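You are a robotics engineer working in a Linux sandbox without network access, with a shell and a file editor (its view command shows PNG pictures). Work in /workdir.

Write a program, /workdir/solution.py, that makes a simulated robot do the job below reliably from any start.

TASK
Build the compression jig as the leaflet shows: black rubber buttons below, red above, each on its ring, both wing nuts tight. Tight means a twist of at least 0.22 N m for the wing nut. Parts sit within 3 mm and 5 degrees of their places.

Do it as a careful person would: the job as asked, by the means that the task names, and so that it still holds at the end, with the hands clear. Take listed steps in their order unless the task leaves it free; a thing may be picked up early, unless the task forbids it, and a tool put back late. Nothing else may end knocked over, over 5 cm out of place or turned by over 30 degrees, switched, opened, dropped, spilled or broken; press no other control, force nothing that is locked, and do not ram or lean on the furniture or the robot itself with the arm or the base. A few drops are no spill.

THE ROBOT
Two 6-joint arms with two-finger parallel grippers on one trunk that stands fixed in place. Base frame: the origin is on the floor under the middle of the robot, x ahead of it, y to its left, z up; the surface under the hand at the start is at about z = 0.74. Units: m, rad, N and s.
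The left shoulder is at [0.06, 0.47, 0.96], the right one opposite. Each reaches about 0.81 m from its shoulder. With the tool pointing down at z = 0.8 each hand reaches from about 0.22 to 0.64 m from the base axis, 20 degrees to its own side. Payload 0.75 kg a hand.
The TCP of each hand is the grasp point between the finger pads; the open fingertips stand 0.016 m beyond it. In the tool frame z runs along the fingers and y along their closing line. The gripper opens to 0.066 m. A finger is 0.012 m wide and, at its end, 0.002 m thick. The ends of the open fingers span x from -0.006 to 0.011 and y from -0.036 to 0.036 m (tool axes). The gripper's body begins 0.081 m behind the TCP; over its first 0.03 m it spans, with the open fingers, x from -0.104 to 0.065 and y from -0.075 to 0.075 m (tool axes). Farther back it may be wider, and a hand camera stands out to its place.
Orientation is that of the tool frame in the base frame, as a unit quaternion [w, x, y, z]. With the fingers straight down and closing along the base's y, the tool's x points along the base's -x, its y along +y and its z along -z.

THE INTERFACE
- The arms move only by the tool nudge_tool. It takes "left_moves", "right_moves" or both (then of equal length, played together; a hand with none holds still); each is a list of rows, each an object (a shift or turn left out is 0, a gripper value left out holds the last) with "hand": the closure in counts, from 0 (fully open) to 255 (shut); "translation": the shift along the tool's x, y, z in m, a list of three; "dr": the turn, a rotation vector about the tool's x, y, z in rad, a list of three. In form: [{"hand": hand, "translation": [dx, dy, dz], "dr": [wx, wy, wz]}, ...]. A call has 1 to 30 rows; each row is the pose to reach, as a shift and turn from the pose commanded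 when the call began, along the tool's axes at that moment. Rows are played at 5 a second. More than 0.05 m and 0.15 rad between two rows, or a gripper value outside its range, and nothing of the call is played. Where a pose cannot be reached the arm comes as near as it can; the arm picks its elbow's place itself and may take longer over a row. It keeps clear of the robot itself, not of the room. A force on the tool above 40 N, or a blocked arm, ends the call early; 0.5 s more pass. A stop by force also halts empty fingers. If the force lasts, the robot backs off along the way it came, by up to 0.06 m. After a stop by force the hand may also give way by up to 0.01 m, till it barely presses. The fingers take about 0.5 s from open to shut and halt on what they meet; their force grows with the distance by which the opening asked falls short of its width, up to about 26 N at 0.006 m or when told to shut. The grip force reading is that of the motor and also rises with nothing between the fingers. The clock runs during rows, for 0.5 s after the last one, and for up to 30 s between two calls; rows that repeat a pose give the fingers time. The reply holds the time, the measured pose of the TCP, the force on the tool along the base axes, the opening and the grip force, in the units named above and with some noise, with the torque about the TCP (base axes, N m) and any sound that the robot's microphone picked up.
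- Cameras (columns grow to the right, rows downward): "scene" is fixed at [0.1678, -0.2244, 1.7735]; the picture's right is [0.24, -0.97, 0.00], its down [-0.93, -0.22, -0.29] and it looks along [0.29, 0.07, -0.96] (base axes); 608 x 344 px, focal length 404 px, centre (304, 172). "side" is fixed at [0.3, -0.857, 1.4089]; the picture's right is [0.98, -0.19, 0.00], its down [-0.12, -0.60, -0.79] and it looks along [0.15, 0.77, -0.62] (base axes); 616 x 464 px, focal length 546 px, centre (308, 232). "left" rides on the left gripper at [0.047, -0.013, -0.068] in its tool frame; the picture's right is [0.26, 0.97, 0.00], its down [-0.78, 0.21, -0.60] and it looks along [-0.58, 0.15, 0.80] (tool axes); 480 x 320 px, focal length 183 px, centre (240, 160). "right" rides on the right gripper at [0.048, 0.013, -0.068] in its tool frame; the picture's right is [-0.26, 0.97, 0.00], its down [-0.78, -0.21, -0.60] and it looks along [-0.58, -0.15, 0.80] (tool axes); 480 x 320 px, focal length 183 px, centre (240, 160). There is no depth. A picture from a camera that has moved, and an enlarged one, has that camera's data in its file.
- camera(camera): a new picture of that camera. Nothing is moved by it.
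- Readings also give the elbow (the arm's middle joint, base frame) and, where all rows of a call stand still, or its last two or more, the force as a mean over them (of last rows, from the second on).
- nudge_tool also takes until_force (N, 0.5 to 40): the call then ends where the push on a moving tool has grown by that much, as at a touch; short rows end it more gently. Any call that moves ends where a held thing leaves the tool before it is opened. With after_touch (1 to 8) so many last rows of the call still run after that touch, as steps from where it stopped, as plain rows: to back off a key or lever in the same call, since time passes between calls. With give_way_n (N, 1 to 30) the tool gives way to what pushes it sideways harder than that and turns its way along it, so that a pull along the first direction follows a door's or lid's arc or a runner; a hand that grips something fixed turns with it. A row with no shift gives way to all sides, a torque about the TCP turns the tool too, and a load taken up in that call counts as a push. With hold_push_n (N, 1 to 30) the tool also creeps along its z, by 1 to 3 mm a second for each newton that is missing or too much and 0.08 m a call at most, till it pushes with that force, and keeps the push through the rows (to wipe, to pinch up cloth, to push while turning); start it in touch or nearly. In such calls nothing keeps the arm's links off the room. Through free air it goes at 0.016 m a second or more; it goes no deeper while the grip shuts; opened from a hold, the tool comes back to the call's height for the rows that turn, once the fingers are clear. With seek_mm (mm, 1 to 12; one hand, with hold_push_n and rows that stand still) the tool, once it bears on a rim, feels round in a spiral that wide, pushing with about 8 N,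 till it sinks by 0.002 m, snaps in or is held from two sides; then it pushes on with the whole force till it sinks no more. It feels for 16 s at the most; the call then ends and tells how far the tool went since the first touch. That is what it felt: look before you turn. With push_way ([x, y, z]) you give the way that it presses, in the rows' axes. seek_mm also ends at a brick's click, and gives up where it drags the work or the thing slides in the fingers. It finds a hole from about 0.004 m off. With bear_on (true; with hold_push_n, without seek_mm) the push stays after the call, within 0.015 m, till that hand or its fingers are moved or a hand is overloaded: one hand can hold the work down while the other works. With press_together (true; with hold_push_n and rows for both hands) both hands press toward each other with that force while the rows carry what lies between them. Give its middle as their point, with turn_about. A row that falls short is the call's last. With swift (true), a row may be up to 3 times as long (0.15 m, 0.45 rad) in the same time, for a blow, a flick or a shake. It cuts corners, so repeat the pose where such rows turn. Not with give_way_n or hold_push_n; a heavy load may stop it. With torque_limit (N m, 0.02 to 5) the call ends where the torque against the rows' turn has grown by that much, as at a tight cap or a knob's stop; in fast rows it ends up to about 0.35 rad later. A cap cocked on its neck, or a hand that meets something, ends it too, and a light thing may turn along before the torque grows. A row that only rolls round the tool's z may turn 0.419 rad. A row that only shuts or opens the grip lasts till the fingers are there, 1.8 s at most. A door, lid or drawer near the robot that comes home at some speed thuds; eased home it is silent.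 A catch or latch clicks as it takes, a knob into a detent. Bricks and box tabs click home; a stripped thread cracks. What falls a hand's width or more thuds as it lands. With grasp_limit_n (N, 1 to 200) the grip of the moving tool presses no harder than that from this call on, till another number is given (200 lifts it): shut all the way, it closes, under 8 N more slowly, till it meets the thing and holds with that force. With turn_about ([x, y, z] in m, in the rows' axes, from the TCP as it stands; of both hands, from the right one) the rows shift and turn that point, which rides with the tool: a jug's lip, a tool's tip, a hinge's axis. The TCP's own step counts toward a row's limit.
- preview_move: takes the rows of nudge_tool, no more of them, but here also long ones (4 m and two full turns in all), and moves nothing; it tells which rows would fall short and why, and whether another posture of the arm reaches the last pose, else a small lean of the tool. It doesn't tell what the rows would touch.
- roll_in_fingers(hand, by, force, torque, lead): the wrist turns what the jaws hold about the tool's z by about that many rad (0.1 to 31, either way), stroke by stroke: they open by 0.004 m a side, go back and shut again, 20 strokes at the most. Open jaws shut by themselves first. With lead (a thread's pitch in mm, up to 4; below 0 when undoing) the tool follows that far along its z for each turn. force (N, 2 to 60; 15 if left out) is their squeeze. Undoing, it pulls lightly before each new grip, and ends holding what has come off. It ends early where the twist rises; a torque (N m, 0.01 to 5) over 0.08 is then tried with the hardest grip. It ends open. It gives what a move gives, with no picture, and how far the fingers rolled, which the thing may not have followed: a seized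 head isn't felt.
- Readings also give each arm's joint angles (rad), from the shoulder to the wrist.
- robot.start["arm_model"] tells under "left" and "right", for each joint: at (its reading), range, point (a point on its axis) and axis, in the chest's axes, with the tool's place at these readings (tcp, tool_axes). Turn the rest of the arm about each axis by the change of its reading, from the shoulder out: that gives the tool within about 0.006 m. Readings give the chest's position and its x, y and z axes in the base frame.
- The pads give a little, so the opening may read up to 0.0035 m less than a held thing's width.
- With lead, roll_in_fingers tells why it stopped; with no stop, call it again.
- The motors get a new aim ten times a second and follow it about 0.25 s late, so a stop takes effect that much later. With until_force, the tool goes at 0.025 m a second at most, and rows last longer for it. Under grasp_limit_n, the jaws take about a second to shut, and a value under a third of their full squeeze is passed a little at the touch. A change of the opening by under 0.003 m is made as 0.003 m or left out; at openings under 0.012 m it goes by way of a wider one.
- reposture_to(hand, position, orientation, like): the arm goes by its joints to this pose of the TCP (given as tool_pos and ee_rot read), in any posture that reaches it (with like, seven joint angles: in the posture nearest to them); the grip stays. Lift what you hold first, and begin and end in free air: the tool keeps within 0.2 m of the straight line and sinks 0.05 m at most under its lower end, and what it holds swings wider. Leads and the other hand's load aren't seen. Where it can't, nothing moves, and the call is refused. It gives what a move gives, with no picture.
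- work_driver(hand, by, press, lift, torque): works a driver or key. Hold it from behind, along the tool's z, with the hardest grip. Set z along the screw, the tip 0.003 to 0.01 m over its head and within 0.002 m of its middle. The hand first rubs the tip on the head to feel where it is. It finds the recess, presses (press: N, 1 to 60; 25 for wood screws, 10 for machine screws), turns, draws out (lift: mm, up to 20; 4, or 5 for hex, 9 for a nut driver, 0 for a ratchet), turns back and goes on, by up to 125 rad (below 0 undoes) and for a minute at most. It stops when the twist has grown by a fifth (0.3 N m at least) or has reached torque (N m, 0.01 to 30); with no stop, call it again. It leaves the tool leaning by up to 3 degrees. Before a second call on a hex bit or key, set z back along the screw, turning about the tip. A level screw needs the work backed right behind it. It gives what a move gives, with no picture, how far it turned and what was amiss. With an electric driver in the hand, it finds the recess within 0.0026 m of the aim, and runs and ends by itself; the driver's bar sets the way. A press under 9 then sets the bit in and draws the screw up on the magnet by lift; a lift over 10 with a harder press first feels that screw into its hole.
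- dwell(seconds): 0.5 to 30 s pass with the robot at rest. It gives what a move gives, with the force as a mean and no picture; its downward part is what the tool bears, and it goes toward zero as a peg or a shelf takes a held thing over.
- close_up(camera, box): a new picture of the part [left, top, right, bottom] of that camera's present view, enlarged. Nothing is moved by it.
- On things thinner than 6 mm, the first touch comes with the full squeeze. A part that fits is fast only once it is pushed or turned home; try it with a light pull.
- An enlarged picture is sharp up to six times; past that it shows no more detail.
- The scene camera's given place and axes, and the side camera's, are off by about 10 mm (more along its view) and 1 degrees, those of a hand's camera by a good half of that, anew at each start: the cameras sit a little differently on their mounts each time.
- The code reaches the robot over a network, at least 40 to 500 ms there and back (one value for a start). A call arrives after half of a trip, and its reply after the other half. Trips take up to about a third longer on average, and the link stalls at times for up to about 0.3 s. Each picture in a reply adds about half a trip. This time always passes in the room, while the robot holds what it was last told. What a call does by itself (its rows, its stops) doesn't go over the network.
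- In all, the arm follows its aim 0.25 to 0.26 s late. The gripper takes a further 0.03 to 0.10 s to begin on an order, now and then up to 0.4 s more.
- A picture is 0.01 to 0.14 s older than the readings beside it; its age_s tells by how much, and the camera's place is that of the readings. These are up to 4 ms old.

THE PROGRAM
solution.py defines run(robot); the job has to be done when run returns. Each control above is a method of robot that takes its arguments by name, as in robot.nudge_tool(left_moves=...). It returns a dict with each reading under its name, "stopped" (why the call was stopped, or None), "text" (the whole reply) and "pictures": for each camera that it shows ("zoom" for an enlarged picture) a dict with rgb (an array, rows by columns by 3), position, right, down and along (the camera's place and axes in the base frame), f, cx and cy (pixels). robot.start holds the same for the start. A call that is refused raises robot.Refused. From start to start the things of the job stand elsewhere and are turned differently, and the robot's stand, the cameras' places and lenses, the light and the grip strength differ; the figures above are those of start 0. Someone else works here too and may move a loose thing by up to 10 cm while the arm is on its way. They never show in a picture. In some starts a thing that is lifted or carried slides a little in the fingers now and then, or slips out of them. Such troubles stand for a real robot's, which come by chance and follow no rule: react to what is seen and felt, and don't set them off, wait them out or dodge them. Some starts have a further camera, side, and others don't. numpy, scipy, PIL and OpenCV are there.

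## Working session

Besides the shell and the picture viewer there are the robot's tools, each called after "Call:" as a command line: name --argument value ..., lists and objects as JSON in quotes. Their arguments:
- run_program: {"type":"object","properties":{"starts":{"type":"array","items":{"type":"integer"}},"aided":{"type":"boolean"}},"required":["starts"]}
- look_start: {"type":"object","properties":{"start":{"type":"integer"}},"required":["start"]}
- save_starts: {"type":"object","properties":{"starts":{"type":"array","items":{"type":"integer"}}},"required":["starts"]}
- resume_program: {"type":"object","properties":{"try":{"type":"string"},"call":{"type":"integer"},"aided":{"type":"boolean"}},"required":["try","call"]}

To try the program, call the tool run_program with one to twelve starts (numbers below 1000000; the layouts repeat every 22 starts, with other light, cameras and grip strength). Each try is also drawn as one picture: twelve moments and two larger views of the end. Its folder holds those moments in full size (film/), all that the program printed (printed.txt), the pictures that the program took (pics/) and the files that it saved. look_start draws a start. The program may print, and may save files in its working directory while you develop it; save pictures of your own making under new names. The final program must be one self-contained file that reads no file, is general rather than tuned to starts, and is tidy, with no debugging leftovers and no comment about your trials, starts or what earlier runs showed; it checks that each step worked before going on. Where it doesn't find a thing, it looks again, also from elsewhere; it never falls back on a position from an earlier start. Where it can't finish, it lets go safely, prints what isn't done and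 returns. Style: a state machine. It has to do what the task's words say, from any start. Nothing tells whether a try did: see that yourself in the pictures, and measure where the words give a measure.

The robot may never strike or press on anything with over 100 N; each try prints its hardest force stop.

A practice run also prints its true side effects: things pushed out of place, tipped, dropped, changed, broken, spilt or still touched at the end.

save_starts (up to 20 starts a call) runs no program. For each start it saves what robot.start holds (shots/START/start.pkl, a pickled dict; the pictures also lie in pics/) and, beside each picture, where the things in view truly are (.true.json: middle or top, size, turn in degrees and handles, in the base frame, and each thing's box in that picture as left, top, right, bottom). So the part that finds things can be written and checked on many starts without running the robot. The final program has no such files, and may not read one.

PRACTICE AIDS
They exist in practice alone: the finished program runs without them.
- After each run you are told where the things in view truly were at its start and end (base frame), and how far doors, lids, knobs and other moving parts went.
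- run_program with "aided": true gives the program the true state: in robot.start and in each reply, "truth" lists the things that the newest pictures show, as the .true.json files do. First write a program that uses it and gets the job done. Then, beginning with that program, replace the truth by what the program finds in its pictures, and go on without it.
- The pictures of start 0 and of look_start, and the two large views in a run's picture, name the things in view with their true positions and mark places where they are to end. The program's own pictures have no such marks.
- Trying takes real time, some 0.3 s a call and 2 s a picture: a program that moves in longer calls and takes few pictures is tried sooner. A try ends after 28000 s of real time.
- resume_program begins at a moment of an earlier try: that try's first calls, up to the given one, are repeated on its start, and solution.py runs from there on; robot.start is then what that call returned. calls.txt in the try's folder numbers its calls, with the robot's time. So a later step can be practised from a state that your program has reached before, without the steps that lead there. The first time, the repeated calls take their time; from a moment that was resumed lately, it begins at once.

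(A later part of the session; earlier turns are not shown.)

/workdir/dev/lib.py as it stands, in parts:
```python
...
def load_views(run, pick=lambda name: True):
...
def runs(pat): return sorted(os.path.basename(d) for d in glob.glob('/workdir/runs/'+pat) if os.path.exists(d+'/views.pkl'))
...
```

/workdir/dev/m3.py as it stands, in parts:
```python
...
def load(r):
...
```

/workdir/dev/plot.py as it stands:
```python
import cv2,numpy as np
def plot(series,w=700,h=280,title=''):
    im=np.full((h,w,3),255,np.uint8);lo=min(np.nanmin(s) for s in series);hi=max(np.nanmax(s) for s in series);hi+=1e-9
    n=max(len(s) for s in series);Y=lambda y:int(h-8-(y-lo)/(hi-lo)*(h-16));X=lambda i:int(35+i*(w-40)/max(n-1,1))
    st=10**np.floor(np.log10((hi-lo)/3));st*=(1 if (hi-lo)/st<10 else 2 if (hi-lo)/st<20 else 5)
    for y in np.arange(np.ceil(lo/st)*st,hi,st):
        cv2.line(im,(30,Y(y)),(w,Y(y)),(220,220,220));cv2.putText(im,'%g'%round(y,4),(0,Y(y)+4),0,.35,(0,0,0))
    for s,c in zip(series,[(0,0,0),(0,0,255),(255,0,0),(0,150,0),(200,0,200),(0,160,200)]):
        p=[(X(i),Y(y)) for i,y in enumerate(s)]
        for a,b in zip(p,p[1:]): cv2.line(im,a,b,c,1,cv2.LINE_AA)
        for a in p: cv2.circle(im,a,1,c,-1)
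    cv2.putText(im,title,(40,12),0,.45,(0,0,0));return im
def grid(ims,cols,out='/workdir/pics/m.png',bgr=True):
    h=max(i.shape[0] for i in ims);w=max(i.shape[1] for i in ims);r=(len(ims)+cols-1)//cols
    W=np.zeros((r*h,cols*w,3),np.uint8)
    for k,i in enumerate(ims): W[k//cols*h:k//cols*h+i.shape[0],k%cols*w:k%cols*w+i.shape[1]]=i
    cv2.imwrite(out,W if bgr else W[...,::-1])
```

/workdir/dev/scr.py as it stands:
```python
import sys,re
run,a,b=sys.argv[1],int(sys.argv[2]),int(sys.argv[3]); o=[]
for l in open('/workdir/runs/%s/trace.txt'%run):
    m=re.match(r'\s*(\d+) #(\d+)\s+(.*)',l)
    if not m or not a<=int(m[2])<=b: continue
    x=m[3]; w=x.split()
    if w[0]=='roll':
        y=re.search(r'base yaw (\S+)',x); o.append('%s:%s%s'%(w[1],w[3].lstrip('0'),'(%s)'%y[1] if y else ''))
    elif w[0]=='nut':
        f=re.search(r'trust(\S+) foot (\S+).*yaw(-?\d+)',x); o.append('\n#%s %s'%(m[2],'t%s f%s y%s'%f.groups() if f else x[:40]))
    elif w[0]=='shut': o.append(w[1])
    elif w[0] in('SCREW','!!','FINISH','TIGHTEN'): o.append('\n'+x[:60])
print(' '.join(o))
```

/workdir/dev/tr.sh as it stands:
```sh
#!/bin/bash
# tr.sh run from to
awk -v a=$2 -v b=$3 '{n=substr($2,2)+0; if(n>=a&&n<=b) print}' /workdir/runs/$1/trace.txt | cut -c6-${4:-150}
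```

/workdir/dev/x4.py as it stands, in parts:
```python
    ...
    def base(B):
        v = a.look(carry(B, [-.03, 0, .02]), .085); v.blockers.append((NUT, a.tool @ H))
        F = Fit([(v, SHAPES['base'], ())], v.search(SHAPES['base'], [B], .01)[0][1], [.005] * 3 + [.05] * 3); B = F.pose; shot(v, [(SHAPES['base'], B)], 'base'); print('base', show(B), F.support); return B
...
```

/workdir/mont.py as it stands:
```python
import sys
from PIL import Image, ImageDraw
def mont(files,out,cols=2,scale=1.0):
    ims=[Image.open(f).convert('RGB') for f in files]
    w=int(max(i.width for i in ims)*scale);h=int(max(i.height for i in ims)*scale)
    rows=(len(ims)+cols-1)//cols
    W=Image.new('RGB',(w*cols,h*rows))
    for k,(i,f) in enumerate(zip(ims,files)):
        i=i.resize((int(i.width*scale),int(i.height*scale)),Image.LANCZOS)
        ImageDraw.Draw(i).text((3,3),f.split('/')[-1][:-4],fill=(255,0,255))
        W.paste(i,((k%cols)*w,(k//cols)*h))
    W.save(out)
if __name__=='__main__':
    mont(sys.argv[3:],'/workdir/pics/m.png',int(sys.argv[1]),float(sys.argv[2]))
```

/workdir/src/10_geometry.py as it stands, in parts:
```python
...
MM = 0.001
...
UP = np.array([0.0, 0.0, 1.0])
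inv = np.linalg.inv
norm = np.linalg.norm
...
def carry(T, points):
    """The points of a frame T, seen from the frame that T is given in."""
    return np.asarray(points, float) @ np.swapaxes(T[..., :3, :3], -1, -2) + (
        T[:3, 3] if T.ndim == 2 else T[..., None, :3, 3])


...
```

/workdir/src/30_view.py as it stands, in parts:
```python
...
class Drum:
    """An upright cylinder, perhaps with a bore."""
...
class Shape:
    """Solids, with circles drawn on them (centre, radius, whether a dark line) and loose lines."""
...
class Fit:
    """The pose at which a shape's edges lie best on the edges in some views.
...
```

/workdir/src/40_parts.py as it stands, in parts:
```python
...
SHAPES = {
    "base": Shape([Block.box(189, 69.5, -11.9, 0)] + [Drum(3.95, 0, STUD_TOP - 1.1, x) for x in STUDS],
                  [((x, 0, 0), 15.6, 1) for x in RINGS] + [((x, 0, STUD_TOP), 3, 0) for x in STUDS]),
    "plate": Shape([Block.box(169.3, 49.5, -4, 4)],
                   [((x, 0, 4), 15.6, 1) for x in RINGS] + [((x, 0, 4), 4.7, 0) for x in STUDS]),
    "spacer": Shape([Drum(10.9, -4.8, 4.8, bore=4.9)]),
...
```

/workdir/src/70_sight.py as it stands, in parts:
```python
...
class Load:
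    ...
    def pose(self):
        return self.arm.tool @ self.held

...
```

View /workdir/runs/025_start0/film.png

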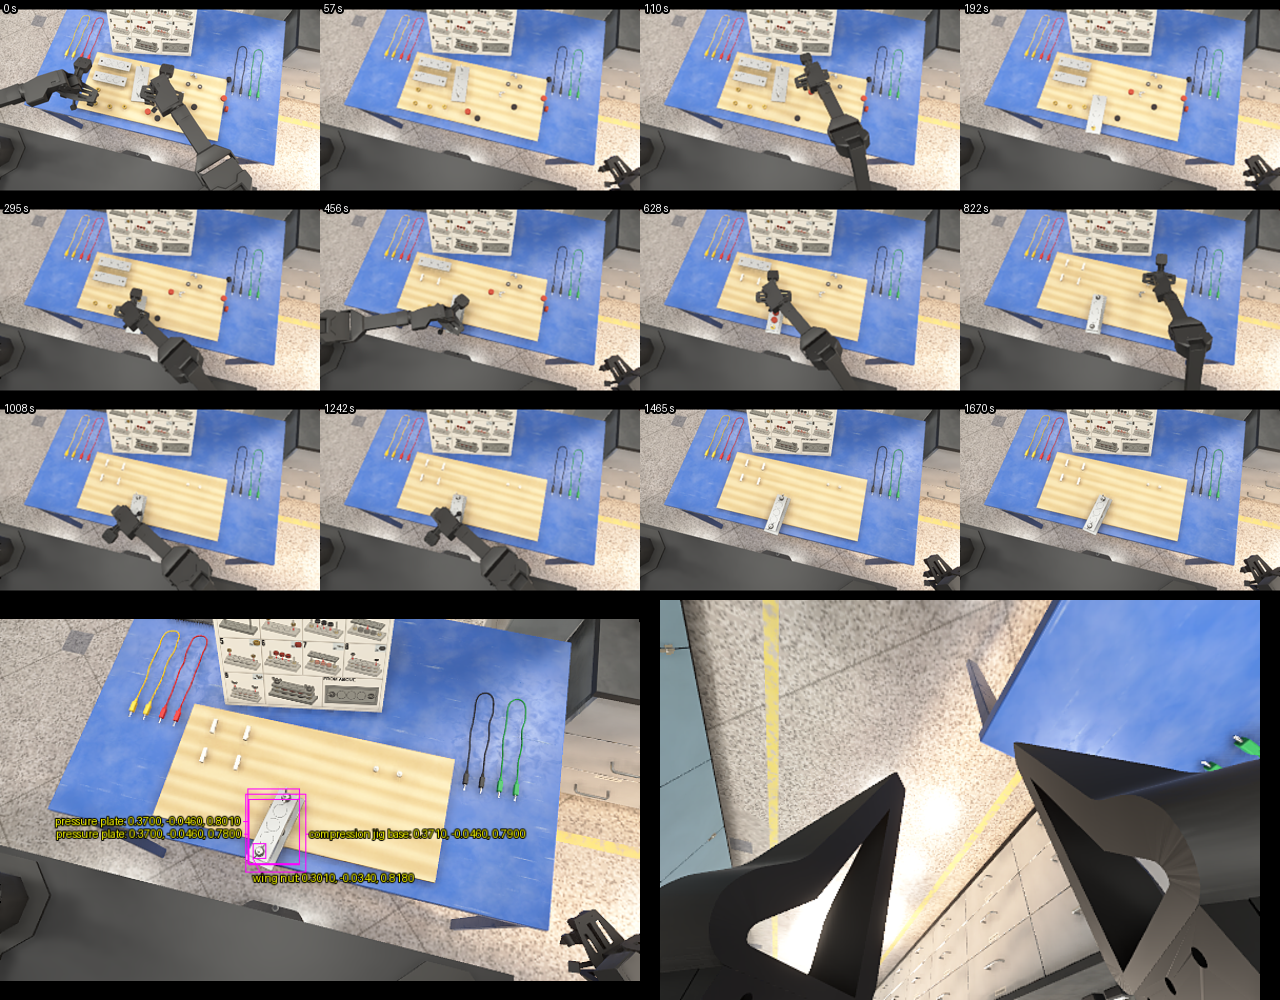

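```bash
cd /workdir && python mont.py 4 0.8 runs/025_start0/s0620_nut_nut.jpg runs/025_start0/s0711_nut_nut.jpg runs/025_start0/s0831_nut_nut.jpg runs/025_start0/s0850_nut_nut.jpg runs/025_start6/s0784_nut_nut.jpg runs/025_start6/s0810_nut_nut.jpg runs/025_start6/s0937_nut_nut.jpg $(ls runs/025_start5/s1*_nut_nut.jpg | head -1); cat src/30_view.py | sed -n 1,400p
```

```text
# ---------------------------------------------------------------- shapes

SKIN = 0.12 * MM


def straight(a, b, spacing):
    """Points and tangents along a straight edge."""
    count = int(norm(b - a) / spacing) + 1
    return np.c_[a + (b - a) * (np.arange(count)[:, None] + 0.5) / count, np.tile(unit(b - a), (count, 1))]


def circle(centre, radius, spacing):
    """Points and tangents round a level circle."""
    count = max(int(2 * PI * radius / spacing), 16)
    R = spin(2, np.arange(count) * 2 * PI / count)
    return np.c_[centre + radius * R[..., 0], R[..., 1]]


class Drum:
    """An upright cylinder, perhaps with a bore."""

    def __init__(self, radius, low, high, x=0.0, bore=0.0):
        self.radius, self.low, self.high, self.bore = radius * MM, low * MM, high * MM, bore * MM
        self.foot = np.array([x * MM, 0, 0])
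        self.corners = np.vstack([circle(self.foot + UP * z, self.radius, 1)[:, :3] for z in (self.low, self.high)])

    def edges(self, eye, spacing):
        found = [circle(self.foot + UP * z, self.radius, spacing) for z in (self.low, self.high)]
        if self.bore:
            found += [circle(self.foot + UP * z, self.bore, spacing) for z in (self.low, self.high)]
        to_eye = (eye - self.foot) * [1, 1, 0]
        if norm(to_eye) > self.radius:
            half = np.arccos(self.radius / norm(to_eye))
            for R in spin(2, [half, -half]):
                side = self.foot + self.radius * R @ unit(to_eye)
                found.append(straight(side + UP * self.low, side + UP * self.high, spacing))
        return np.vstack(found)

    def hides(self, eye, points):
        start, rays = eye - self.foot, points - eye + 1e-12
        a, b = (rays[:, :2] ** 2).sum(1), rays[:, :2] @ start[:2]
        root = np.sqrt(np.maximum(b * b - a * (start[:2] @ start[:2] - (self.radius - SKIN) ** 2), 0))
        caps = (np.array([[self.low + SKIN], [self.high - SKIN]]) - start[2]) / rays[:, 2]
        enter = np.maximum(np.maximum((-b - root) / a, caps.min(0)), 0)
        return enter < np.minimum(np.minimum((-b + root) / a, caps.max(0)), 1)


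class Block:
    """A convex solid between two polygons with matching corners."""

    def __init__(self, first, second):
        first, second = np.array(first, float) * MM, np.array(second, float) * MM
        self.corners = np.vstack([first, second])
        self.faces = np.unique(ConvexHull(self.corners).equations.round(9), axis=0)
        self.lines = [pair for a, b in ((first, np.roll(first, 1, 0)), (second, np.roll(second, 1, 0)),
                                        (first, second)) for pair in zip(a, b)]

    @staticmethod
    def box(length, width, low, high, middle=0.0):
        corners = np.array([[1, 1], [-1, 1], [-1, -1], [1, -1]]) * [length / 2, width / 2] + [middle, 0]
        return Block(np.c_[corners, [low] * 4], np.c_[corners, [high] * 4])

    def edges(self, eye, spacing):
        return np.vstack([straight(a, b, spacing) for a, b in self.lines])

    def hides(self, eye, points):
        slope = (points - eye) @ self.faces[:, :3].T + 1e-15
        crossing = -(self.faces[:, :3] @ eye + self.faces[:, 3] + SKIN) / slope
        return np.where(slope < 0, crossing, 0).max(1) < np.where(slope > 0, crossing, 1).min(1).clip(None, 1)


class Shape:
    """Solids, with circles drawn on them (centre, radius, whether a dark line) and loose lines."""

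    def __init__(self, solids, circles=(), lines=()):
        self.solids, self.circles, self.lines = solids, circles, lines
        self.corners = np.vstack([s.corners for s in solids] + [np.array(line) for line in lines])
        self.radius = norm(self.corners, axis=1).max()

    def hides(self, eye, points):
        hidden = np.zeros(len(points), bool)
        for solid in self.solids:
            hidden |= solid.hides(eye, points)
        return hidden

    def outline(self, eye, spacing):
        """Rows of point, tangent and dark-line flag for all the edges that the eye can see."""
        found = [(s.edges(eye, spacing), 0) for s in self.solids]
        found += [(straight(a, b, spacing), 0) for a, b in self.lines]
        found += [(circle(np.array(c) * MM, r * MM, spacing), dark) for c, r, dark in self.circles]
        rows = np.vstack([np.c_[edge, np.full(len(edge), dark)] for edge, dark in found])
        return rows[~self.hides(eye, rows[:, :3])]


def finger_shapes(width):
    """The fingers at this opening: the edges that the hand camera sees, and solids that hide things."""
    lines, solids = [], []
    for mirror in (np.array([1, 1, 1]), np.array([1, -1, 1])):
        y = width / MM / 2 + 0.44
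        near, far = np.array([-1.6, y, 15.05]), np.array([8.4, y, 15.05])
        outer = far + [0, 1.6, 0]
        chain = [near + 50 * np.array([-.363, .101, -1]), near, far, outer, outer + 34 * np.array([.191, .462, -1])]
        lines += [(a * mirror * MM, b * mirror * MM) for a, b in zip(chain, chain[1:])]
        tip = np.array([[-2.3, y - 0.8, 15.6], [9.1, y - 0.8, 15.6], [9.1, y + 2.4, 15.6], [-2.3, y + 2.4, 15.6]])
        root = np.array([[-25, y + 5, -45], [21, y + 5, -45], [21, y + 31, -45], [-25, y + 31, -45]])
        solids.append(Block(tip * mirror, root * mirror))
    return Shape([], lines=lines), Shape(solids)


# ---------------------------------------------------------------- pictures

def zoom_box(wide, centre, radius):
    """The part of a camera's whole picture that holds a ball, given in the camera's frame."""
    rows, columns = wide["rgb"].shape[:2]
    depth = max(centre[2], 0.02)
    u, v = wide["f"] * centre[:2] / depth + [wide["cx"], wide["cy"]]
    half = np.clip(wide["f"] * radius * norm(centre) / depth ** 2, rows / 11, rows / 2)
    wide_half = half * columns / rows
    u, v = np.clip(u, wide_half, columns - wide_half), np.clip(v, half, rows - half)
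    return [int(u - wide_half), int(v - half), int(u + wide_half), int(v + half)]


def sample(image, pixels):
    flat = pixels.astype(np.float32).reshape(len(pixels), -1, 2)
    values = cv2.remap(image, flat[..., 0], flat[..., 1], cv2.INTER_LINEAR, borderMode=cv2.BORDER_REPLICATE)
    return values.reshape(pixels.shape[:-1] + image.shape[2:])


class View:
    """A picture, the pose of its camera and the things (shape, pose) that may hide others in it."""

    def __init__(self, picture, camera, blockers=()):
        self.rgb, self.camera, self.blockers = picture["rgb"], camera, list(blockers)
        self.f, self.centre = picture["f"], np.array([picture["cx"], picture["cy"]]) - 0.5
        self.size = np.array(self.rgb.shape[1::-1])
        self.log = cv2.GaussianBlur(np.log(self.rgb.astype(np.float32) + 25), (0, 0), 0.7)
        self.maps = {}

    @property
    def eye(self):
        return self.camera[:3, 3]

    def pixels(self, points):
        local = (points - self.eye) @ self.camera[:3, :3]
        return local[..., :2] / np.maximum(local[..., 2:], 1e-3) * self.f + self.centre

    def ray(self, pixel):
        return self.camera[:3, :3] @ np.r_[(pixel - self.centre) / self.f, 1]

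    def pixel_size(self, point):
        return max((point - self.eye) @ self.camera[:3, 2], 0.03) / self.f

    def hit(self, pixel, level):
        """Where the ray through a pixel meets a level plane."""
        ray = self.ray(pixel)
        return self.eye + ray * (level - self.eye[2]) / ray[2]

    def inside(self, pixels, border=3):
        return ((pixels > border) & (pixels < self.size - 1 - border)).all(-1)

    def hidden(self, points, others=()):
        hidden = np.zeros(len(points), bool)
        for shape, T in self.blockers + list(others):
            back = inv(T)
            hidden |= shape.hides(carry(back, self.eye), carry(back, points))
        return hidden

    def outline(self, shape, T, others=(), gap=5):
        """The visible edges of a shape: points on it, their pixels, normals and dark-line flags."""
        spacing = max(gap * self.pixel_size(T[:3, 3]), shape.radius / 40)
        rows = shape.outline(carry(inv(T), self.eye), spacing)
        points = carry(T, rows[:, :3])
        pixels = self.pixels(points)
        along = unit(self.pixels(points + 1e-4 * rows[:, 3:6] @ T[:3, :3].T) - pixels)
        keep = self.inside(pixels) & ~self.hidden(points, others)
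        return rows[keep, :3], pixels[keep], (along[:, ::-1] * [1, -1])[keep], rows[keep, 6] > 0

    def share_seen(self, shape, T, others):
        """The share of a shape's outline that is in the picture and not hidden."""
        points = carry(T, shape.outline(carry(inv(T), self.eye), shape.radius / 5)[:, :3])
        return np.mean(self.inside(self.pixels(points), 15) & ~self.hidden(points, others))

    def nearest_edges(self, pixels, normals, dark, reach):
        """For each pixel the offset along its normal to the best edge nearby, and whether there is one."""
        offsets = np.arange(-2 * np.ceil(reach) - 4, 2 * np.ceil(reach) + 5) / 2
        strip = sample(self.log, pixels[:, None] + normals[:, None] * offsets[:, None])
        grey = strip.mean(-1)
        line = 2 * np.maximum(np.minimum(grey[:, 8:], grey[:, :-8]) - grey[:, 4:-4], 0)
        strength = np.where(dark[:, None], line, norm(strip[:, 6:-2] - strip[:, 2:-6], axis=-1))
        offsets = offsets[4:-4]
        peaks = np.zeros_like(strength)
        middle = strength[:, 1:-1]
        peaks[:, 1:-1] = middle * (middle >= strength[:, 2:]) * (middle >= strength[:, :-2])
        best = (np.sqrt(peaks) * np.exp(-0.5 * (offsets / (0.8 * reach)) ** 2)).argmax(1)
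        top = peaks[np.arange(len(best)), best]
        weights = np.maximum(strength - 0.6 * top[:, None], 0) * (abs(offsets - offsets[best, None]) < 1.6)
        return (weights * offsets).sum(1) / (weights.sum(1) + 1e-9), top > 0.05

    def edge_maps(self, shrink):
        """How much like an edge each place looks, for eight directions of the normal."""
        if shrink not in self.maps:
            small = cv2.GaussianBlur(self.log, (0, 0), 0.4 * shrink)[::shrink, ::shrink]
            dy, dx = np.gradient(small, axis=(0, 1))
            maps = np.array([norm(dx * np.cos(a) + dy * np.sin(a), axis=-1) for a in np.arange(8) * PI / 8])
            maps = np.maximum(maps - 1.2 * np.roll(maps, 4, 0), 0).astype(np.float32)
            self.maps[shrink] = np.array([cv2.GaussianBlur(m / (m + 0.06), (0, 0), 0.7) for m in maps])
        return self.maps[shrink]

    def search(self, shape, guesses, reach, others=(), level=True, shrink=None):
        """Slides each guessed pose over the picture by up to reach (m); returns (score, pose), best first."""
        size = self.pixel_size(guesses[0][:3, 3])
        shrink = shrink or int(np.clip(shape.radius / size / 22, 1, 4))
        span = int(min(reach / size, 400) / shrink) + 1
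        maps = np.pad(self.edge_maps(shrink), ((0, 0), (span, span + 1), (span, span + 1)), constant_values=0.08)
        found = []
        for T in guesses:
            _, pixels, normals, _ = self.outline(shape, T, others, gap=2 * shrink + 1)
            if len(pixels) < 12:
                continue
            bins = np.round(np.arctan2(normals[:, 1], normals[:, 0]) / PI * 8).astype(int) % 8
            votes = sum(maps[k, v:v + 2 * span + 1, u:u + 2 * span + 1]
                        for k, (u, v) in zip(bins, np.round(pixels / shrink).astype(int)))
            v, u = np.unravel_index(votes.argmax(), votes.shape)
            to_thing = T[:3, 3] - self.eye
            ray = self.ray(self.pixels(T[:3, 3]) + shrink * (np.array([u, v]) - span))
            way = UP if level else self.camera[:3, 2]
            if (to_thing @ way) * (ray @ way) > 0:
                found.append((votes.max() / (len(pixels) + 15),
                              shifted(T, ray * (to_thing @ way) / (ray @ way) - to_thing)))
        return sorted(found, key=lambda entry: -entry[0])


class Fit:
    """The pose at which a shape's edges lie best on the edges in some views.

    sights holds (view, shape, other things); spread says how far (m, rad) the pose may stray from anchor.
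    """

    def __init__(self, sights, start, spread, anchor=None, reaches=(8, 5, 3, 2)):
        anchor = start if anchor is None else anchor
        prior = np.diag(1 / np.asarray(spread, float) ** 2)
        self.pose, self.support, self.count, self.information = start, 0.0, 0, np.zeros((6, 6))
        for reach in reaches:
            matches = [m for m in (self.match(*sight, reach) for sight in sights) if m]
            if not matches:
                return
            found = np.concatenate([m[4] for m in matches])
            for _ in range(3):
                miss, J = map(np.concatenate, zip(*[self.misses(*m[:4]) for m in matches]))
                weights = found / (1 + (miss / (0.22 * reach)) ** 2) * min(1, 40 * len(matches) / len(miss)) / 0.16
                self.information = J.T @ (J * weights[:, None])
                pull = J.T @ (weights * miss) + prior @ difference(self.pose, anchor)
                self.pose = twisted(self.pose, -np.linalg.solve(self.information + prior, pull))
            self.count = len(miss)
            tolerance = max(1.2, 0.25 * MM / sights[0][0].pixel_size(self.pose[:3, 3]))
            self.support = float(np.mean(found * np.clip(1.5 - 0.75 * abs(miss) / tolerance, 0, 1)))

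    @property
    def trust(self):
        """The share of the shape's edges that were found, marked down where few of them are in view."""
        return self.support * self.count / (self.count + 6)

    @property
    def evidence(self):
        """For weighing poses against each other: one that hides its edges gains nothing by it."""
        return self.count * (self.support - 0.4)

    def match(self, view, shape, others, reach):
        points, pixels, normals, dark = view.outline(shape, self.pose, others)
        if len(points) < 8:
            return None
        offsets, found = view.nearest_edges(pixels, normals, dark, reach)
        return view, points, pixels + normals * offsets[:, None], normals, found

    def misses(self, view, points, targets, normals):
        arms = points @ self.pose[:3, :3].T
        local = (arms + self.pose[:3, 3] - view.eye) @ view.camera[:3, :3]
        flat = local[:, :2] / local[:, 2:]
        slope = np.c_[normals, -(normals * flat).sum(1)] * view.f / local[:, 2:] @ view.camera[:3, :3].T
        return ((flat * view.f + view.centre - targets) * normals).sum(1), np.c_[slope, np.cross(arms, slope)]
```

View /workdir/pics/m.png

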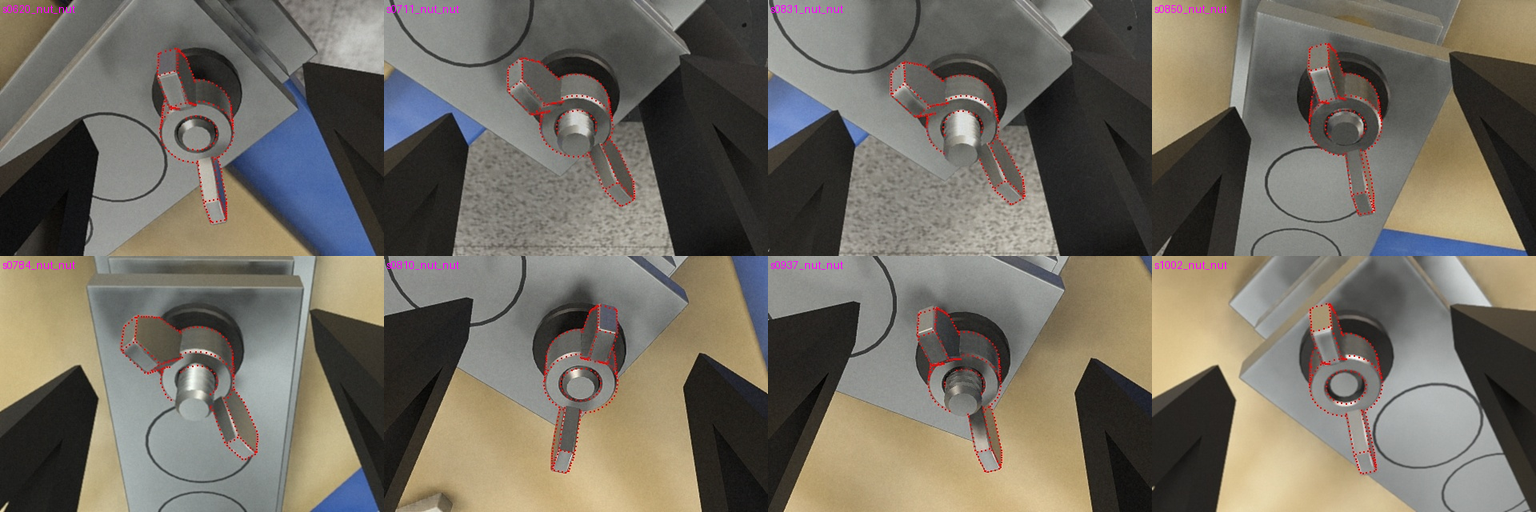

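```bash
cd /workdir && cat dev/lib.py | head -60; sed -n 1,40p dev/t_loose.py
```

```text
import glob,sys,pickle
sys.path.insert(0,'/workdir/dev')
for _f in sorted(glob.glob('/workdir/src/*.py')): exec(compile(open(_f).read(),_f,'exec'))
from plot import plot,grid
np.set_printoptions(precision=2,suppress=True,linewidth=170)
def mkview(v): return View(dict(rgb=v[0],f=v[2],cx=v[3][0]+.5,cy=v[3][1]+.5),v[1])
def draw(v,items,s=1.5,others=(),text=None,crop=None):
    im=cv2.resize(v.rgb,None,fx=s,fy=s,interpolation=cv2.INTER_CUBIC).copy()
    for (shape,T),c in zip(items,[(255,0,0),(0,200,0),(0,0,255),(255,0,255)]*9):
        for u in v.outline(shape,T,others,gap=4)[1]: cv2.circle(im,tuple(int(x) for x in (u+.5)*s),1,c,-1)
    if text: cv2.putText(im,text,(4,14),0,.5,(255,0,255),1)
    return im
import json,os
from PIL import Image
class Rec: pass
def load_views(run, pick=lambda name: True):
    out=[]; pics=[(f,json.load(open(f))) for f in sorted(glob.glob(f'/workdir/runs/{run}/pics/*_zoom.json'),key=lambda f:int(os.path.basename(f).split('_')[0]))]; k=0
    for call,name,cam,f,centre,Ts,truth,others,tool,width,base in pickle.load(open(f'/workdir/runs/{run}/views.pkl','rb')):
        j=k
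        while j<len(pics) and not(abs(pics[j][1]['f']-f)<.06 and abs(pics[j][1]['cx']-.5-centre[0])<.06 and abs(pics[j][1]['cy']-.5-centre[1])<.06): j+=1
        if j==len(pics): continue
        k=j+1
        if not pick(name) or not Ts: continue
        r=Rec(); r.call,r.name,r.T,r.truth,r.tool,r.width,r.base,r.run=call,name,Ts[0],truth,tool,width,base,run; r.kind=name.split('_')[1]
        r.others=[(SHAPES[n],T) for n,T in others]
        r.view=View(dict(rgb=np.array(Image.open(pics[j][0][:-4]+'png').convert('RGB')),f=f,cx=centre[0]+.5,cy=centre[1]+.5),cam,[(finger_shapes(width)[1],tool)])
        out.append(r)
    return out
def runs(pat): return sorted(os.path.basename(d) for d in glob.glob('/workdir/runs/'+pat) if os.path.exists(d+'/views.pkl'))
def load_snap(run,call):
    import io
    fs=[f for f in sorted(glob.glob(f'/workdir/runs/{run}/snap*.pkl')) if int(f[-8:-4])<=call]
    class U(pickle.Unpickler):
        def persistent_load(s,p): return SHAPES[p[1]] if p[0]=='shape' else GRIPS[p[1]][p[2]] if p[0]=='grip' else globals()[p[1]]
    return U(open(fs[-1],'rb')).load()
KIND=dict(brass='spacer',thick='washer',red='red',black='black',wing='nut',pressure='plate',compression='base')
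def true_of(r,kind,p):
    c=[t for t in r.truth if KIND.get(t['name'].split()[0])==kind]
    return min(c,key=lambda t:norm(p-t['centre'])) if c else None
exec(open('/workdir/dev/lib.py').read())
ims=[]
for run in runs(sys.argv[1]):
    out=[]
    for r in load_views(run,lambda n:n.startswith('loose')):
        b=load_snap(run,r.call); centre=r.view.hit(r.view.size/2,r.T[2,3]); 
        place=r.T[:3,3] if norm(centre-r.T[:3,3])>.012 else centre
        F=locate(r.view,r.kind,place,.012,b.bench.ground(),r.others,reaches=(10,6,4,3,2)); t=true_of(r,r.kind,place)
        if not F: out.append('%d NONE'%r.call); continue
        tl=min(t['tilt'],180-t['tilt']) if t else -1; dz=F.pose[2,3]*1e3-t['centre'][2]*1e3 if t else 0
        out.append('%d:%s %.2f z%.1f'%(r.call,r.kind[:2],F.trust,dz)+(' TILT%.0f/%.0f'%(lean_of(F.pose)/DEG,tl) if abs(lean_of(F.pose)/DEG-tl)>5 else ''))
    print(run,', '.join(out))
```

```bash
cd /workdir && cat > dev/t_stud.py <<'E'
exec(open('/workdir/dev/lib.py').read())
STUD_END = Shape([Drum(3.95, -4, -1.1)], [((0, 0, 0), 3, 0)])
def foot_of(view,nut,up):
    axis=pose(nut[:3,3],up)
    guesses=[axis@pose(UP*k*MM) for k in np.arange(1.5,13.1,1.0)]
    shape=Shape([Drum(3.95,-12,-1.1)],[((0,0,0),3,0)])
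    top=Shape([],[((0,0,0),3,0)],lines=[(np.zeros(3),np.ones(3)*1e-6)])
    fits=[Fit([(view,shape,[(SHAPES['nut'],nut)])],T,[.2*MM,.2*MM,1*MM,1e-3,1e-3,1e-3],reaches=(3,2,2)) for T in guesses]
    f=max(fits,key=lambda f:f.trust)
    return 55-carry(inv(axis),f.pose[:3,3])[2]*1e3,f
for run in runs(sys.argv[1]):
    o=[]
    for r in load_views(run,lambda n:n=='nut_nut'):
        if r.call>int(sys.argv[2]): break
        h,f=foot_of(r.view,r.T,r.base[:3,:3]); o.append('%.1f/%.1f(%.0f)'%((r.T[2,3]-r.base[2,3])*1e3-10,h,f.trust*100))
    print(run,' '.join(o))
E
time python dev/t_stud.py '025_start[0156]' 1100
```

```text
025_start0 54.1/53.3(84) 53.1/52.8(84) 53.6/53.2(83) 53.1/52.8(76) 52.5/51.8(71) 51.8/51.2(72) 51.2/50.6(72) 50.7/50.2(77) 50.0/49.5(74) 49.8/48.6(80) 49.0/48.5(80) 48.4/47.9(85) 47.5/47.0(82) 47.3/46.9(84) 46.4/45.9(83) 46.0/45.5(80) 45.3/44.7(83) 52.6/51.8(86) 52.2/51.9(83) 52.0/51.8(83) 51.6/51.3(78) 50.9/50.7(81) 50.3/50.2(86) 49.5/49.6(80) 48.0/48.8(84) 48.2/48.3(83) 48.1/48.4(78) 50.2/48.2(85) 51.0/48.3(85) 50.1/47.7(86) 48.3/47.0(79) 48.4/46.7(85) 47.3/46.7(91) 47.4/46.6(84) 39.9/43.5(79) 45.8/46.1(88)
025_start1 52.2/52.3(80) 52.4/53.4(78) 51.3/51.9(72) 50.6/51.2(75) 49.7/50.4(80) 49.3/50.1(86) 48.9/49.5(85) 48.5/48.9(88) 47.8/48.4(89) 45.3/46.6(88) 46.7/47.2(85) 45.5/46.4(79) 44.8/45.7(85) 44.5/45.2(85) 43.6/44.5(91) 52.7/52.6(76) 54.3/52.8(84) 55.0/52.8(77) 54.7/51.9(75) 54.2/51.9(81) 53.5/51.2(82) 52.7/50.6(80) 52.2/50.1(85) 51.3/49.5(78) 50.9/48.9(84) 48.8/44.4(53) 42.2/53.2(41) 47.9/46.0(81) 51.4/48.1(84) 49.7/47.2(82) 51.6/48.1(81) 50.1/47.2(81) 47.7/46.9(85)
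025_start5 53.5/53.6(71) 52.3/53.1(84) 52.4/52.4(75) 52.0/52.0(80) 51.4/51.9(77) 50.9/51.1(85) 50.1/50.8(73) 49.6/50.0(81) 48.8/49.0(75) 48.1/48.4(78) 47.7/48.1(84) 47.2/47.3(78) 46.5/47.1(83) 45.5/46.1(77) 45.4/45.7(86) 44.2/44.9(84) 55.6/51.5(53) 54.8/53.6(65) 54.9/53.6(56) 54.7/53.5(63) 54.9/53.5(56) 55.5/53.6(61) 53.2/53.2(55) 54.6/53.5(56) 55.0/53.5(59) 54.9/53.5(58) 54.9/51.8(58) 54.8/53.5(56) 55.0/51.8(59)
025_start6 54.1/51.5(81) 55.0/52.5(73) 53.6/52.0(67) 52.9/51.5(73) 52.3/50.8(74) 51.8/49.7(78) 51.2/49.6(85) 50.6/48.9(88) 50.1/48.4(86) 49.4/47.9(89) 48.7/47.0(86) 48.0/46.5(87) 47.4/45.8(84) 46.9/45.2(89) 54.1/53.2(81) 54.8/53.6(83) 54.3/52.9(78) 52.9/51.9(78) 52.7/51.8(85) 52.4/51.1(83) 51.5/50.2(82) 51.3/49.9(82) 50.6/49.4(56) 49.4/48.1(84) 48.9/48.1(84) 48.2/47.6(88) 49.0/46.7(91) 49.8/47.1(87) 48.3/46.5(90) 47.4/46.8(84)
real	0m9.983s
user	0m8.124s
sys	0m0.568s
```

```bash
cd /workdir && python dev/t_stud.py '024_start[0134]' 2000 | sed -E 's/[0-9.]+\///g' ; python dev/scr.py 024_start1 300 2000 | grep -B1 -A0 -E "SCREW|FINISH" | cut -c1-400; python dev/scr.py 025_start1 860 905 | cut -c1-300;  python dev/scr.py 025_start5 940 976 | cut -c1-300; python dev/scr.py 025_start11 840 876 | cut -c1-300; grep -o "err\[[^]]*\]" <(grep " nut nut" runs/025_start0/trace.txt | head -17) | tr '\n' ' '
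```

```text
024_start0 53.2(71) 53.6(79) 53.1(79) 51.7(75) 51.7(71) 50.8(71) 50.4(80) 50.2(79) 49.3(80) 48.3(81) 48.0(87) 47.0(83) 46.8(83) 52.5(85) 52.2(80) 51.6(85) 51.1(78) 50.7(77) 50.3(81) 49.5(82) 48.9(88) 48.3(87) 47.9(86) 47.3(89) 46.5(90) 45.9(88)
024_start1 50.9(77) 51.7(79) 52.0(77) 51.8(79) 51.4(77) 50.9(76) 50.3(85) 49.6(80) 48.8(82) 48.0(80) 48.0(90) 46.8(81) 46.8(86) 45.9(82) 51.3(74) 52.4(74) 52.8(83) 52.6(73) 52.0(76) 51.4(82) 50.6(78) 50.1(79) 49.3(84) 48.9(83) 48.7(77) 48.0(77) 47.0(87) 46.4(81)
024_start3 52.6(78) 53.1(70) 52.5(71) 52.6(74) 51.7(86) 51.3(81) 50.1(83) 50.1(83) 48.8(81) 48.7(81) 47.3(83) 47.1(83) 46.9(71) 52.2(84) 52.0(80) 51.6(77) 51.0(73) 48.5(55) 49.7(79) 48.9(79) 48.8(88) 47.6(86) 47.6(91) 46.8(87) 46.5(89) 45.6(89)
024_start4 51.8(80) 52.6(81) 51.7(89) 51.4(81) 50.8(78) 50.1(79) 49.4(82) 48.6(86) 47.8(88) 47.7(84) 46.9(87) 45.9(84) 45.6(84) 44.9(89) 45.6(80) 53.2(81) 53.4(82) 52.5(81) 51.9(85) 51.5(86) 50.9(80) 50.3(77) 49.7(81) 49.0(88) 48.4(86) 47.9(87) 47.1(81) 46.7(91)
#332 t0.86 f46.5 y26 w15.1 18:.1 18:.12 18:.1 18:.15 18:.1 18:.17 18:.15 18:.1 18:.28(-3.2) 2:.31(-3.5) 2:.41(-3.3) 2:.35(-3.5) 2:.42(-3.5) 2:.38(-3.4) 2:.43(-3.5) 2:.45(-3.2) 2:.49(-3.4) 
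SCREW 
--
#510 t0.88 f48.3 y-67 w15.1 18:.18 18:.2 18:.17 18:.22 18:.18 18:.18 18:.24 18:.39(-2.4) 2:.38(-2.6) 2:.39(-2.7) 2:.43(-2.6) 2:.46(-2.7) 2:.46(-2.8) 2:.43(-2.7) 2:.54(-2.9) 
FINISH

#861 t0.83 f44.3 y-152 w15.1 18:.09 18:.16 18:.18 18:.14 18:.2 18:.2 18:.16 18:.15 18:.19 18:.15 18:.17 6:.14 
#880 t0.83 f43.4 y30 w15.1 18:.12 18:.2 18:.17 18:.15 18:.15 18:.21 18:.16 18:.21 18:.18 18:.39(0.7) 3:.4(0.7) 3:1.05(0.4) 
SCREW
18:.27(-0.2) 3:.23 18:.28(-1.9) 3:.21 18:.19 18:.2 4:.21 
#951 t0.87 f44.1 y0 w15.2 18:.07 18:.19 18:.19 18:.23 18:.15 18:.18 18:.18 18:.53(-9.6) 3:.4(-9.9) 3:.38(-9.8) 3:.57(-9.6) 3:.74(-11.9) 
SCREW
w15.2 18:.08 18:.21 18:.13 18:.16 18:.17 18:.19 18:.2 18:.13 18:.16 18:.16 18:.18 5:.27(-1.3) 
#858 t0.72 f48.2 y8 w15.2 18:.13 18:.32(-2.0) 3:.55(-2.2) 3:.81(-2.5) 
SCREW 
!! SETBACK the base is not where it was
err[-6.   0.7  0.1] err[-6.7  0.3  2.7] err[-5.5  0.2  2.9] err[-5.4 -0.3  2.4] err[-5.4  0.3  2.9] err[-5.4  0.4  3.1] err[-5.5  0.5  2.5] err[-5.8 -0.3  3. ] err[-5.5 -0.5  2.3] err[-5.7 -0.3  3.2] err[-5.7 -0.   3.4] err[-5.7  0.   2.7] err[-5.8 -0.1  2.9] err[-5.4 -0.   3.7] err[-5.8  0.5  2.9] err[-5.6 -0.1  3.3] err[-5.8  0.   2.6] 
```

```bash
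cd /workdir && cat > /tmp/a.py <<'E'
exec(open('/workdir/dev/lib.py').read())
for run in runs('024*')+runs('025*'):
    o=[]
    for call,name,cam,f,centre,Ts,truth,others,tool,width,base in pickle.load(open(f'/workdir/runs/{run}/views.pkl','rb')):
        if name in('nut_nut','roll') and Ts and call<1150:
            for t in truth:
                if t['name']=='wing nut' and name=='nut_nut' and norm(Ts[0][:3,3]-t['centre'])<.015: o.append('%.0f/%.0f'%(t['centre'][2]*1e3-774,t['yaw']))
    print(run,' '.join(o[:19]))
print([t for t in truth if t['name']=='wing nut'])
E
python /tmp/a.py; cat runs/024_start1/printed.txt | tail -5; ls runs/024_start1 | grep -v jpg | grep -v snap
```

```text
024_start0 53/-156 53/-156 52/-6 51/175 51/-7 50/174 49/-6 49/174 48/-6 47/174 47/-6 46/174 46/-6
024_start1 52/66 52/66 51/-45 51/154 50/-27 50/154 49/-26 48/153 48/-26 47/134 47/-44 46/134 45/-43 45/153
024_start15 
024_start3 53/-138 53/-138 52/-25 51/153 50/-25 50/153 49/-24 49/155 48/-26 47/156 47/-26 46/155 45/-25
024_start4 52/-143 52/-143 51/-8 50/172 50/-7 49/172 48/-7 48/172 47/-8 47/171 46/-8 45/172 45/-8 44/-165 44/-165
024_start8 53/-141 53/-141 52/-24 51/157 50/-25 50/138 49/-23 49/158 48/-43 47/140 47/-22 46/140 45/-43
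025_start0 53/-115 53/-115 52/174 52/-5 51/174 50/-5 50/174 49/-6 49/175 48/-6 47/174 47/-7 46/173 45/-7 45/174 44/-5 44/177
025_start1 53/21 53/21 52/-143 51/57 51/-125 50/58 50/-122 49/62 48/-119 48/61 47/-89 47/-89 47/-88 47/-88 47/136 47/136 47/79 47/79
025_start10 
025_start11 53/3 53/3 52/157 51/-24 51/156 50/-24 49/157 49/-24 48/156 48/-24 47/155 46/-23 46/155 45/-24 44/156 44/-19
025_start4 
025_start5 53/-155 53/-155 52/-7 51/174 51/-8 50/153 49/-5 49/173 48/-7 47/172 47/-25 46/171 46/-6 45/173 44/-20 44/177
025_start6 52/-148 52/-148 51/-23 50/155 50/-25 49/156 48/-25 48/156 47/-24 47/155 46/-24 45/156 45/-25 44/161
025_start8 54/103 54/103 54/-138 54/35 54/-141 54/32 54/-144 54/35 54/-145 54/33 54/-143 54/34 54/-146 54/32 54/-146 54/32 54/-145 54/40 54/-149
[{'name': 'wing nut', 'centre': [0.4, -0.004, 0.826], 'size': [0.04, 0.016, 0.02], 'yaw': -178.0, 'tilt': 0, 'foot_top_z': [0.816, 0.836]}]
the jig is built and both wing nuts are tight
calls.txt
film
film.png
full.txt
moves.pkl
pics
printed.txt
solution.py
trace.txt
views.pkl
```

```bash
cd /workdir && dev/tr.sh 025_start4 505 660 | grep -v -E "settled|RECOVER|SURVEY|CHOOSE|FETCH" | cut -c1-200; python mont.py 5 0.6 $(ls runs/025_start4/s05[2-9]*nut.jpg runs/025_start4/s06[0-5]*nut.jpg | head -20)
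```

```text
#505    base base trust0.92 [379.2 -46.7 765.2] err[3.2 4.3] yaw-0.3
#508    held washer trust0.81 H[ 6.6 -0.  13.8] pitch-13 w20.5 err[ 3.8  4.8 -0.6] tilt0/3 inbase[69.8  0.1 72.2]
#510    held washer trust0.84 H[ 6.6 -0.  13.8] pitch-13 w20.5 err[4.3 4.7 0. ] tilt1/3 inbase[70.3  0.1 59.7]
#513 INSPECT
#515    base base trust0.94 [379.1 -46.6 764.7] err[3.1 4.4] yaw-0.3
#516    seated washer trust0.90 off[-1.2 -0.2 -0.1] err[2.9 3.5 0.7] tilt0/0
#518    loose nut trust0.79 [ 540.1 -170.3  760.5] err[4.1 2.7 0.5] tilt90/90
#520    loose nut trust0.81 [ 539.  -170.7  760.1] err[3.  2.3 0.1] tilt89/90
#520    take nut right grip 3 lean30 q [ 0.7  0.7  1.6 -0.6  0.4 -2.1]
#526    shut w10.6 miss [ 1.5  1.7 -0. ]
#528    held nut trust0.82 H[10.  10.1 18.9] pitch-59 w10.6 err[3.4 3.1 1.4] tilt89/90
#528 SET_DOWN
#528     lean-32 q [ 1.1  1.   1.2 -0.5  0.3  1.4]
#531    held nut trust0.81 H[ 9.9 10.2 18.9] pitch-59 w10.6 err[ 3.7  3.7 -0. ] tilt22/21
#536    loose nut trust0.83 [369.7 139.1 760.6] err[ 3.7  3.1 -1.4] tilt2/0
#540 !! SETBACK the nut is not where it was
#540    loose nut trust0.53 [369.2 135.8 762.7] err[ 3.2 -0.2  0.7] tilt3/0
#550    survey 2 [('nut', [628.0, 99.0, 760.0], 89), ('nut', [824.0, 532.0, 748.0], 73)] base [379.2 -46.9  -2.2]
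#552    loose nut trust0.83 [627.1  98.8 760.7] notruth
#552    take nut left grip 2 lean35 q [ 0.7  1.1  0.9 -0.5  0.7 -2.2]
#560    shut w9.9 miss [ 0.1 -0.4  0.5]
#562    held nut trust0.77 H[ 12.8 -11.2  16.7] pitch-64 w9.9 notruth
#562 SET_DOWN
#562     lean-40 q [ 0.1  0.9  1.3  0.6  1.5 -2. ]
#564    held nut trust0.71 H[ 14.2 -10.4  15.5] pitch-75 w9.9 notruth
#569    loose nut trust0.86 [463.1 332.7 763. ] notruth
#571 !! SETBACK the nut is not where it was
#571    loose nut trust0.54 [462.7 330.  762.2] notruth
#581    survey 2 [('nut', [863.0, 488.0, 748.0], 77), ('nut', [824.0, 532.0, 748.0], 77)] base [379.2 -46.9  -2.2]
#583 !! SETBACK the nut is not where it was
#583    loose nut trust0.37 [842.6 487.7 748.2] notruth
#593    survey 2 [('nut', [824.0, 532.0, 748.0], 75), ('nut', [665.0, 532.0, 748.0], 74)] base [379.2 -46.9  -2.2]
#595 !! SETBACK the nut is not where it was
#595    loose nut trust0.43 [645.5 532.3 744.5] notruth
#605    survey 2 [('nut', [822.0, 532.0, 748.0], 82), ('nut', [463.0, 335.0, 761.0], 0)] base [379.2 -46.9  -2.2]
#607    loose nut trust0.57 [462.3 330.6 762.8] notruth
#607    take nut left grip 0 lean0 q [ 0.3  0.6  1.8 -0.   0.8 -0.2]
#612    shut w15.0 miss [-0.5 -0.5 -0. ]
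#614    held nut trust0.70 H[ 1.7 -0.3  7.5] pitch-2 w15.0 notruth
#614 SEAT
#614     lean0 q [1.1 0.9 0.8 0.  1.4 0.6]
#616    held nut trust0.71 H[ 1.7 -0.3  7.4] pitch-3 w15.0 notruth inbase[-30.9  46.3  89.8]
#617    base base trust0.74 [380.6 -49.7 764.5] err[4.6 1.3] yaw-0.0
#620    held nut trust0.76 H[ 1.8 -0.4  7.3] pitch-3 w15.0 notruth inbase[-70.4   0.5  71.4]
#632    held nut trust0.63 H[ 1.5 -0.4  6.1] pitch-13 w14.2 notruth inbase[-70.   -0.5  59.5]
#635 INSPECT
#637    base base trust0.88 [379.7 -48.6 764.6] err[3.7 2.4] yaw0.1
#638    seated nut trust0.77 off[-0.4  0.4 -0.4] notruth
#640 !! SETBACK the nut is not where it was
#640    loose nut trust0.36 [839.1 527.4 744.5] notruth
#650    survey 1 [('nut', [369.0, 139.0, 762.0], 0)] base [379.2 -49.9  -2.1]
#652 !! SETBACK the nut is not where it was
#652    loose nut trust0.54 [370.5 136.2 761.3] err[ 4.5  0.2 -0.7] tilt3/0
```

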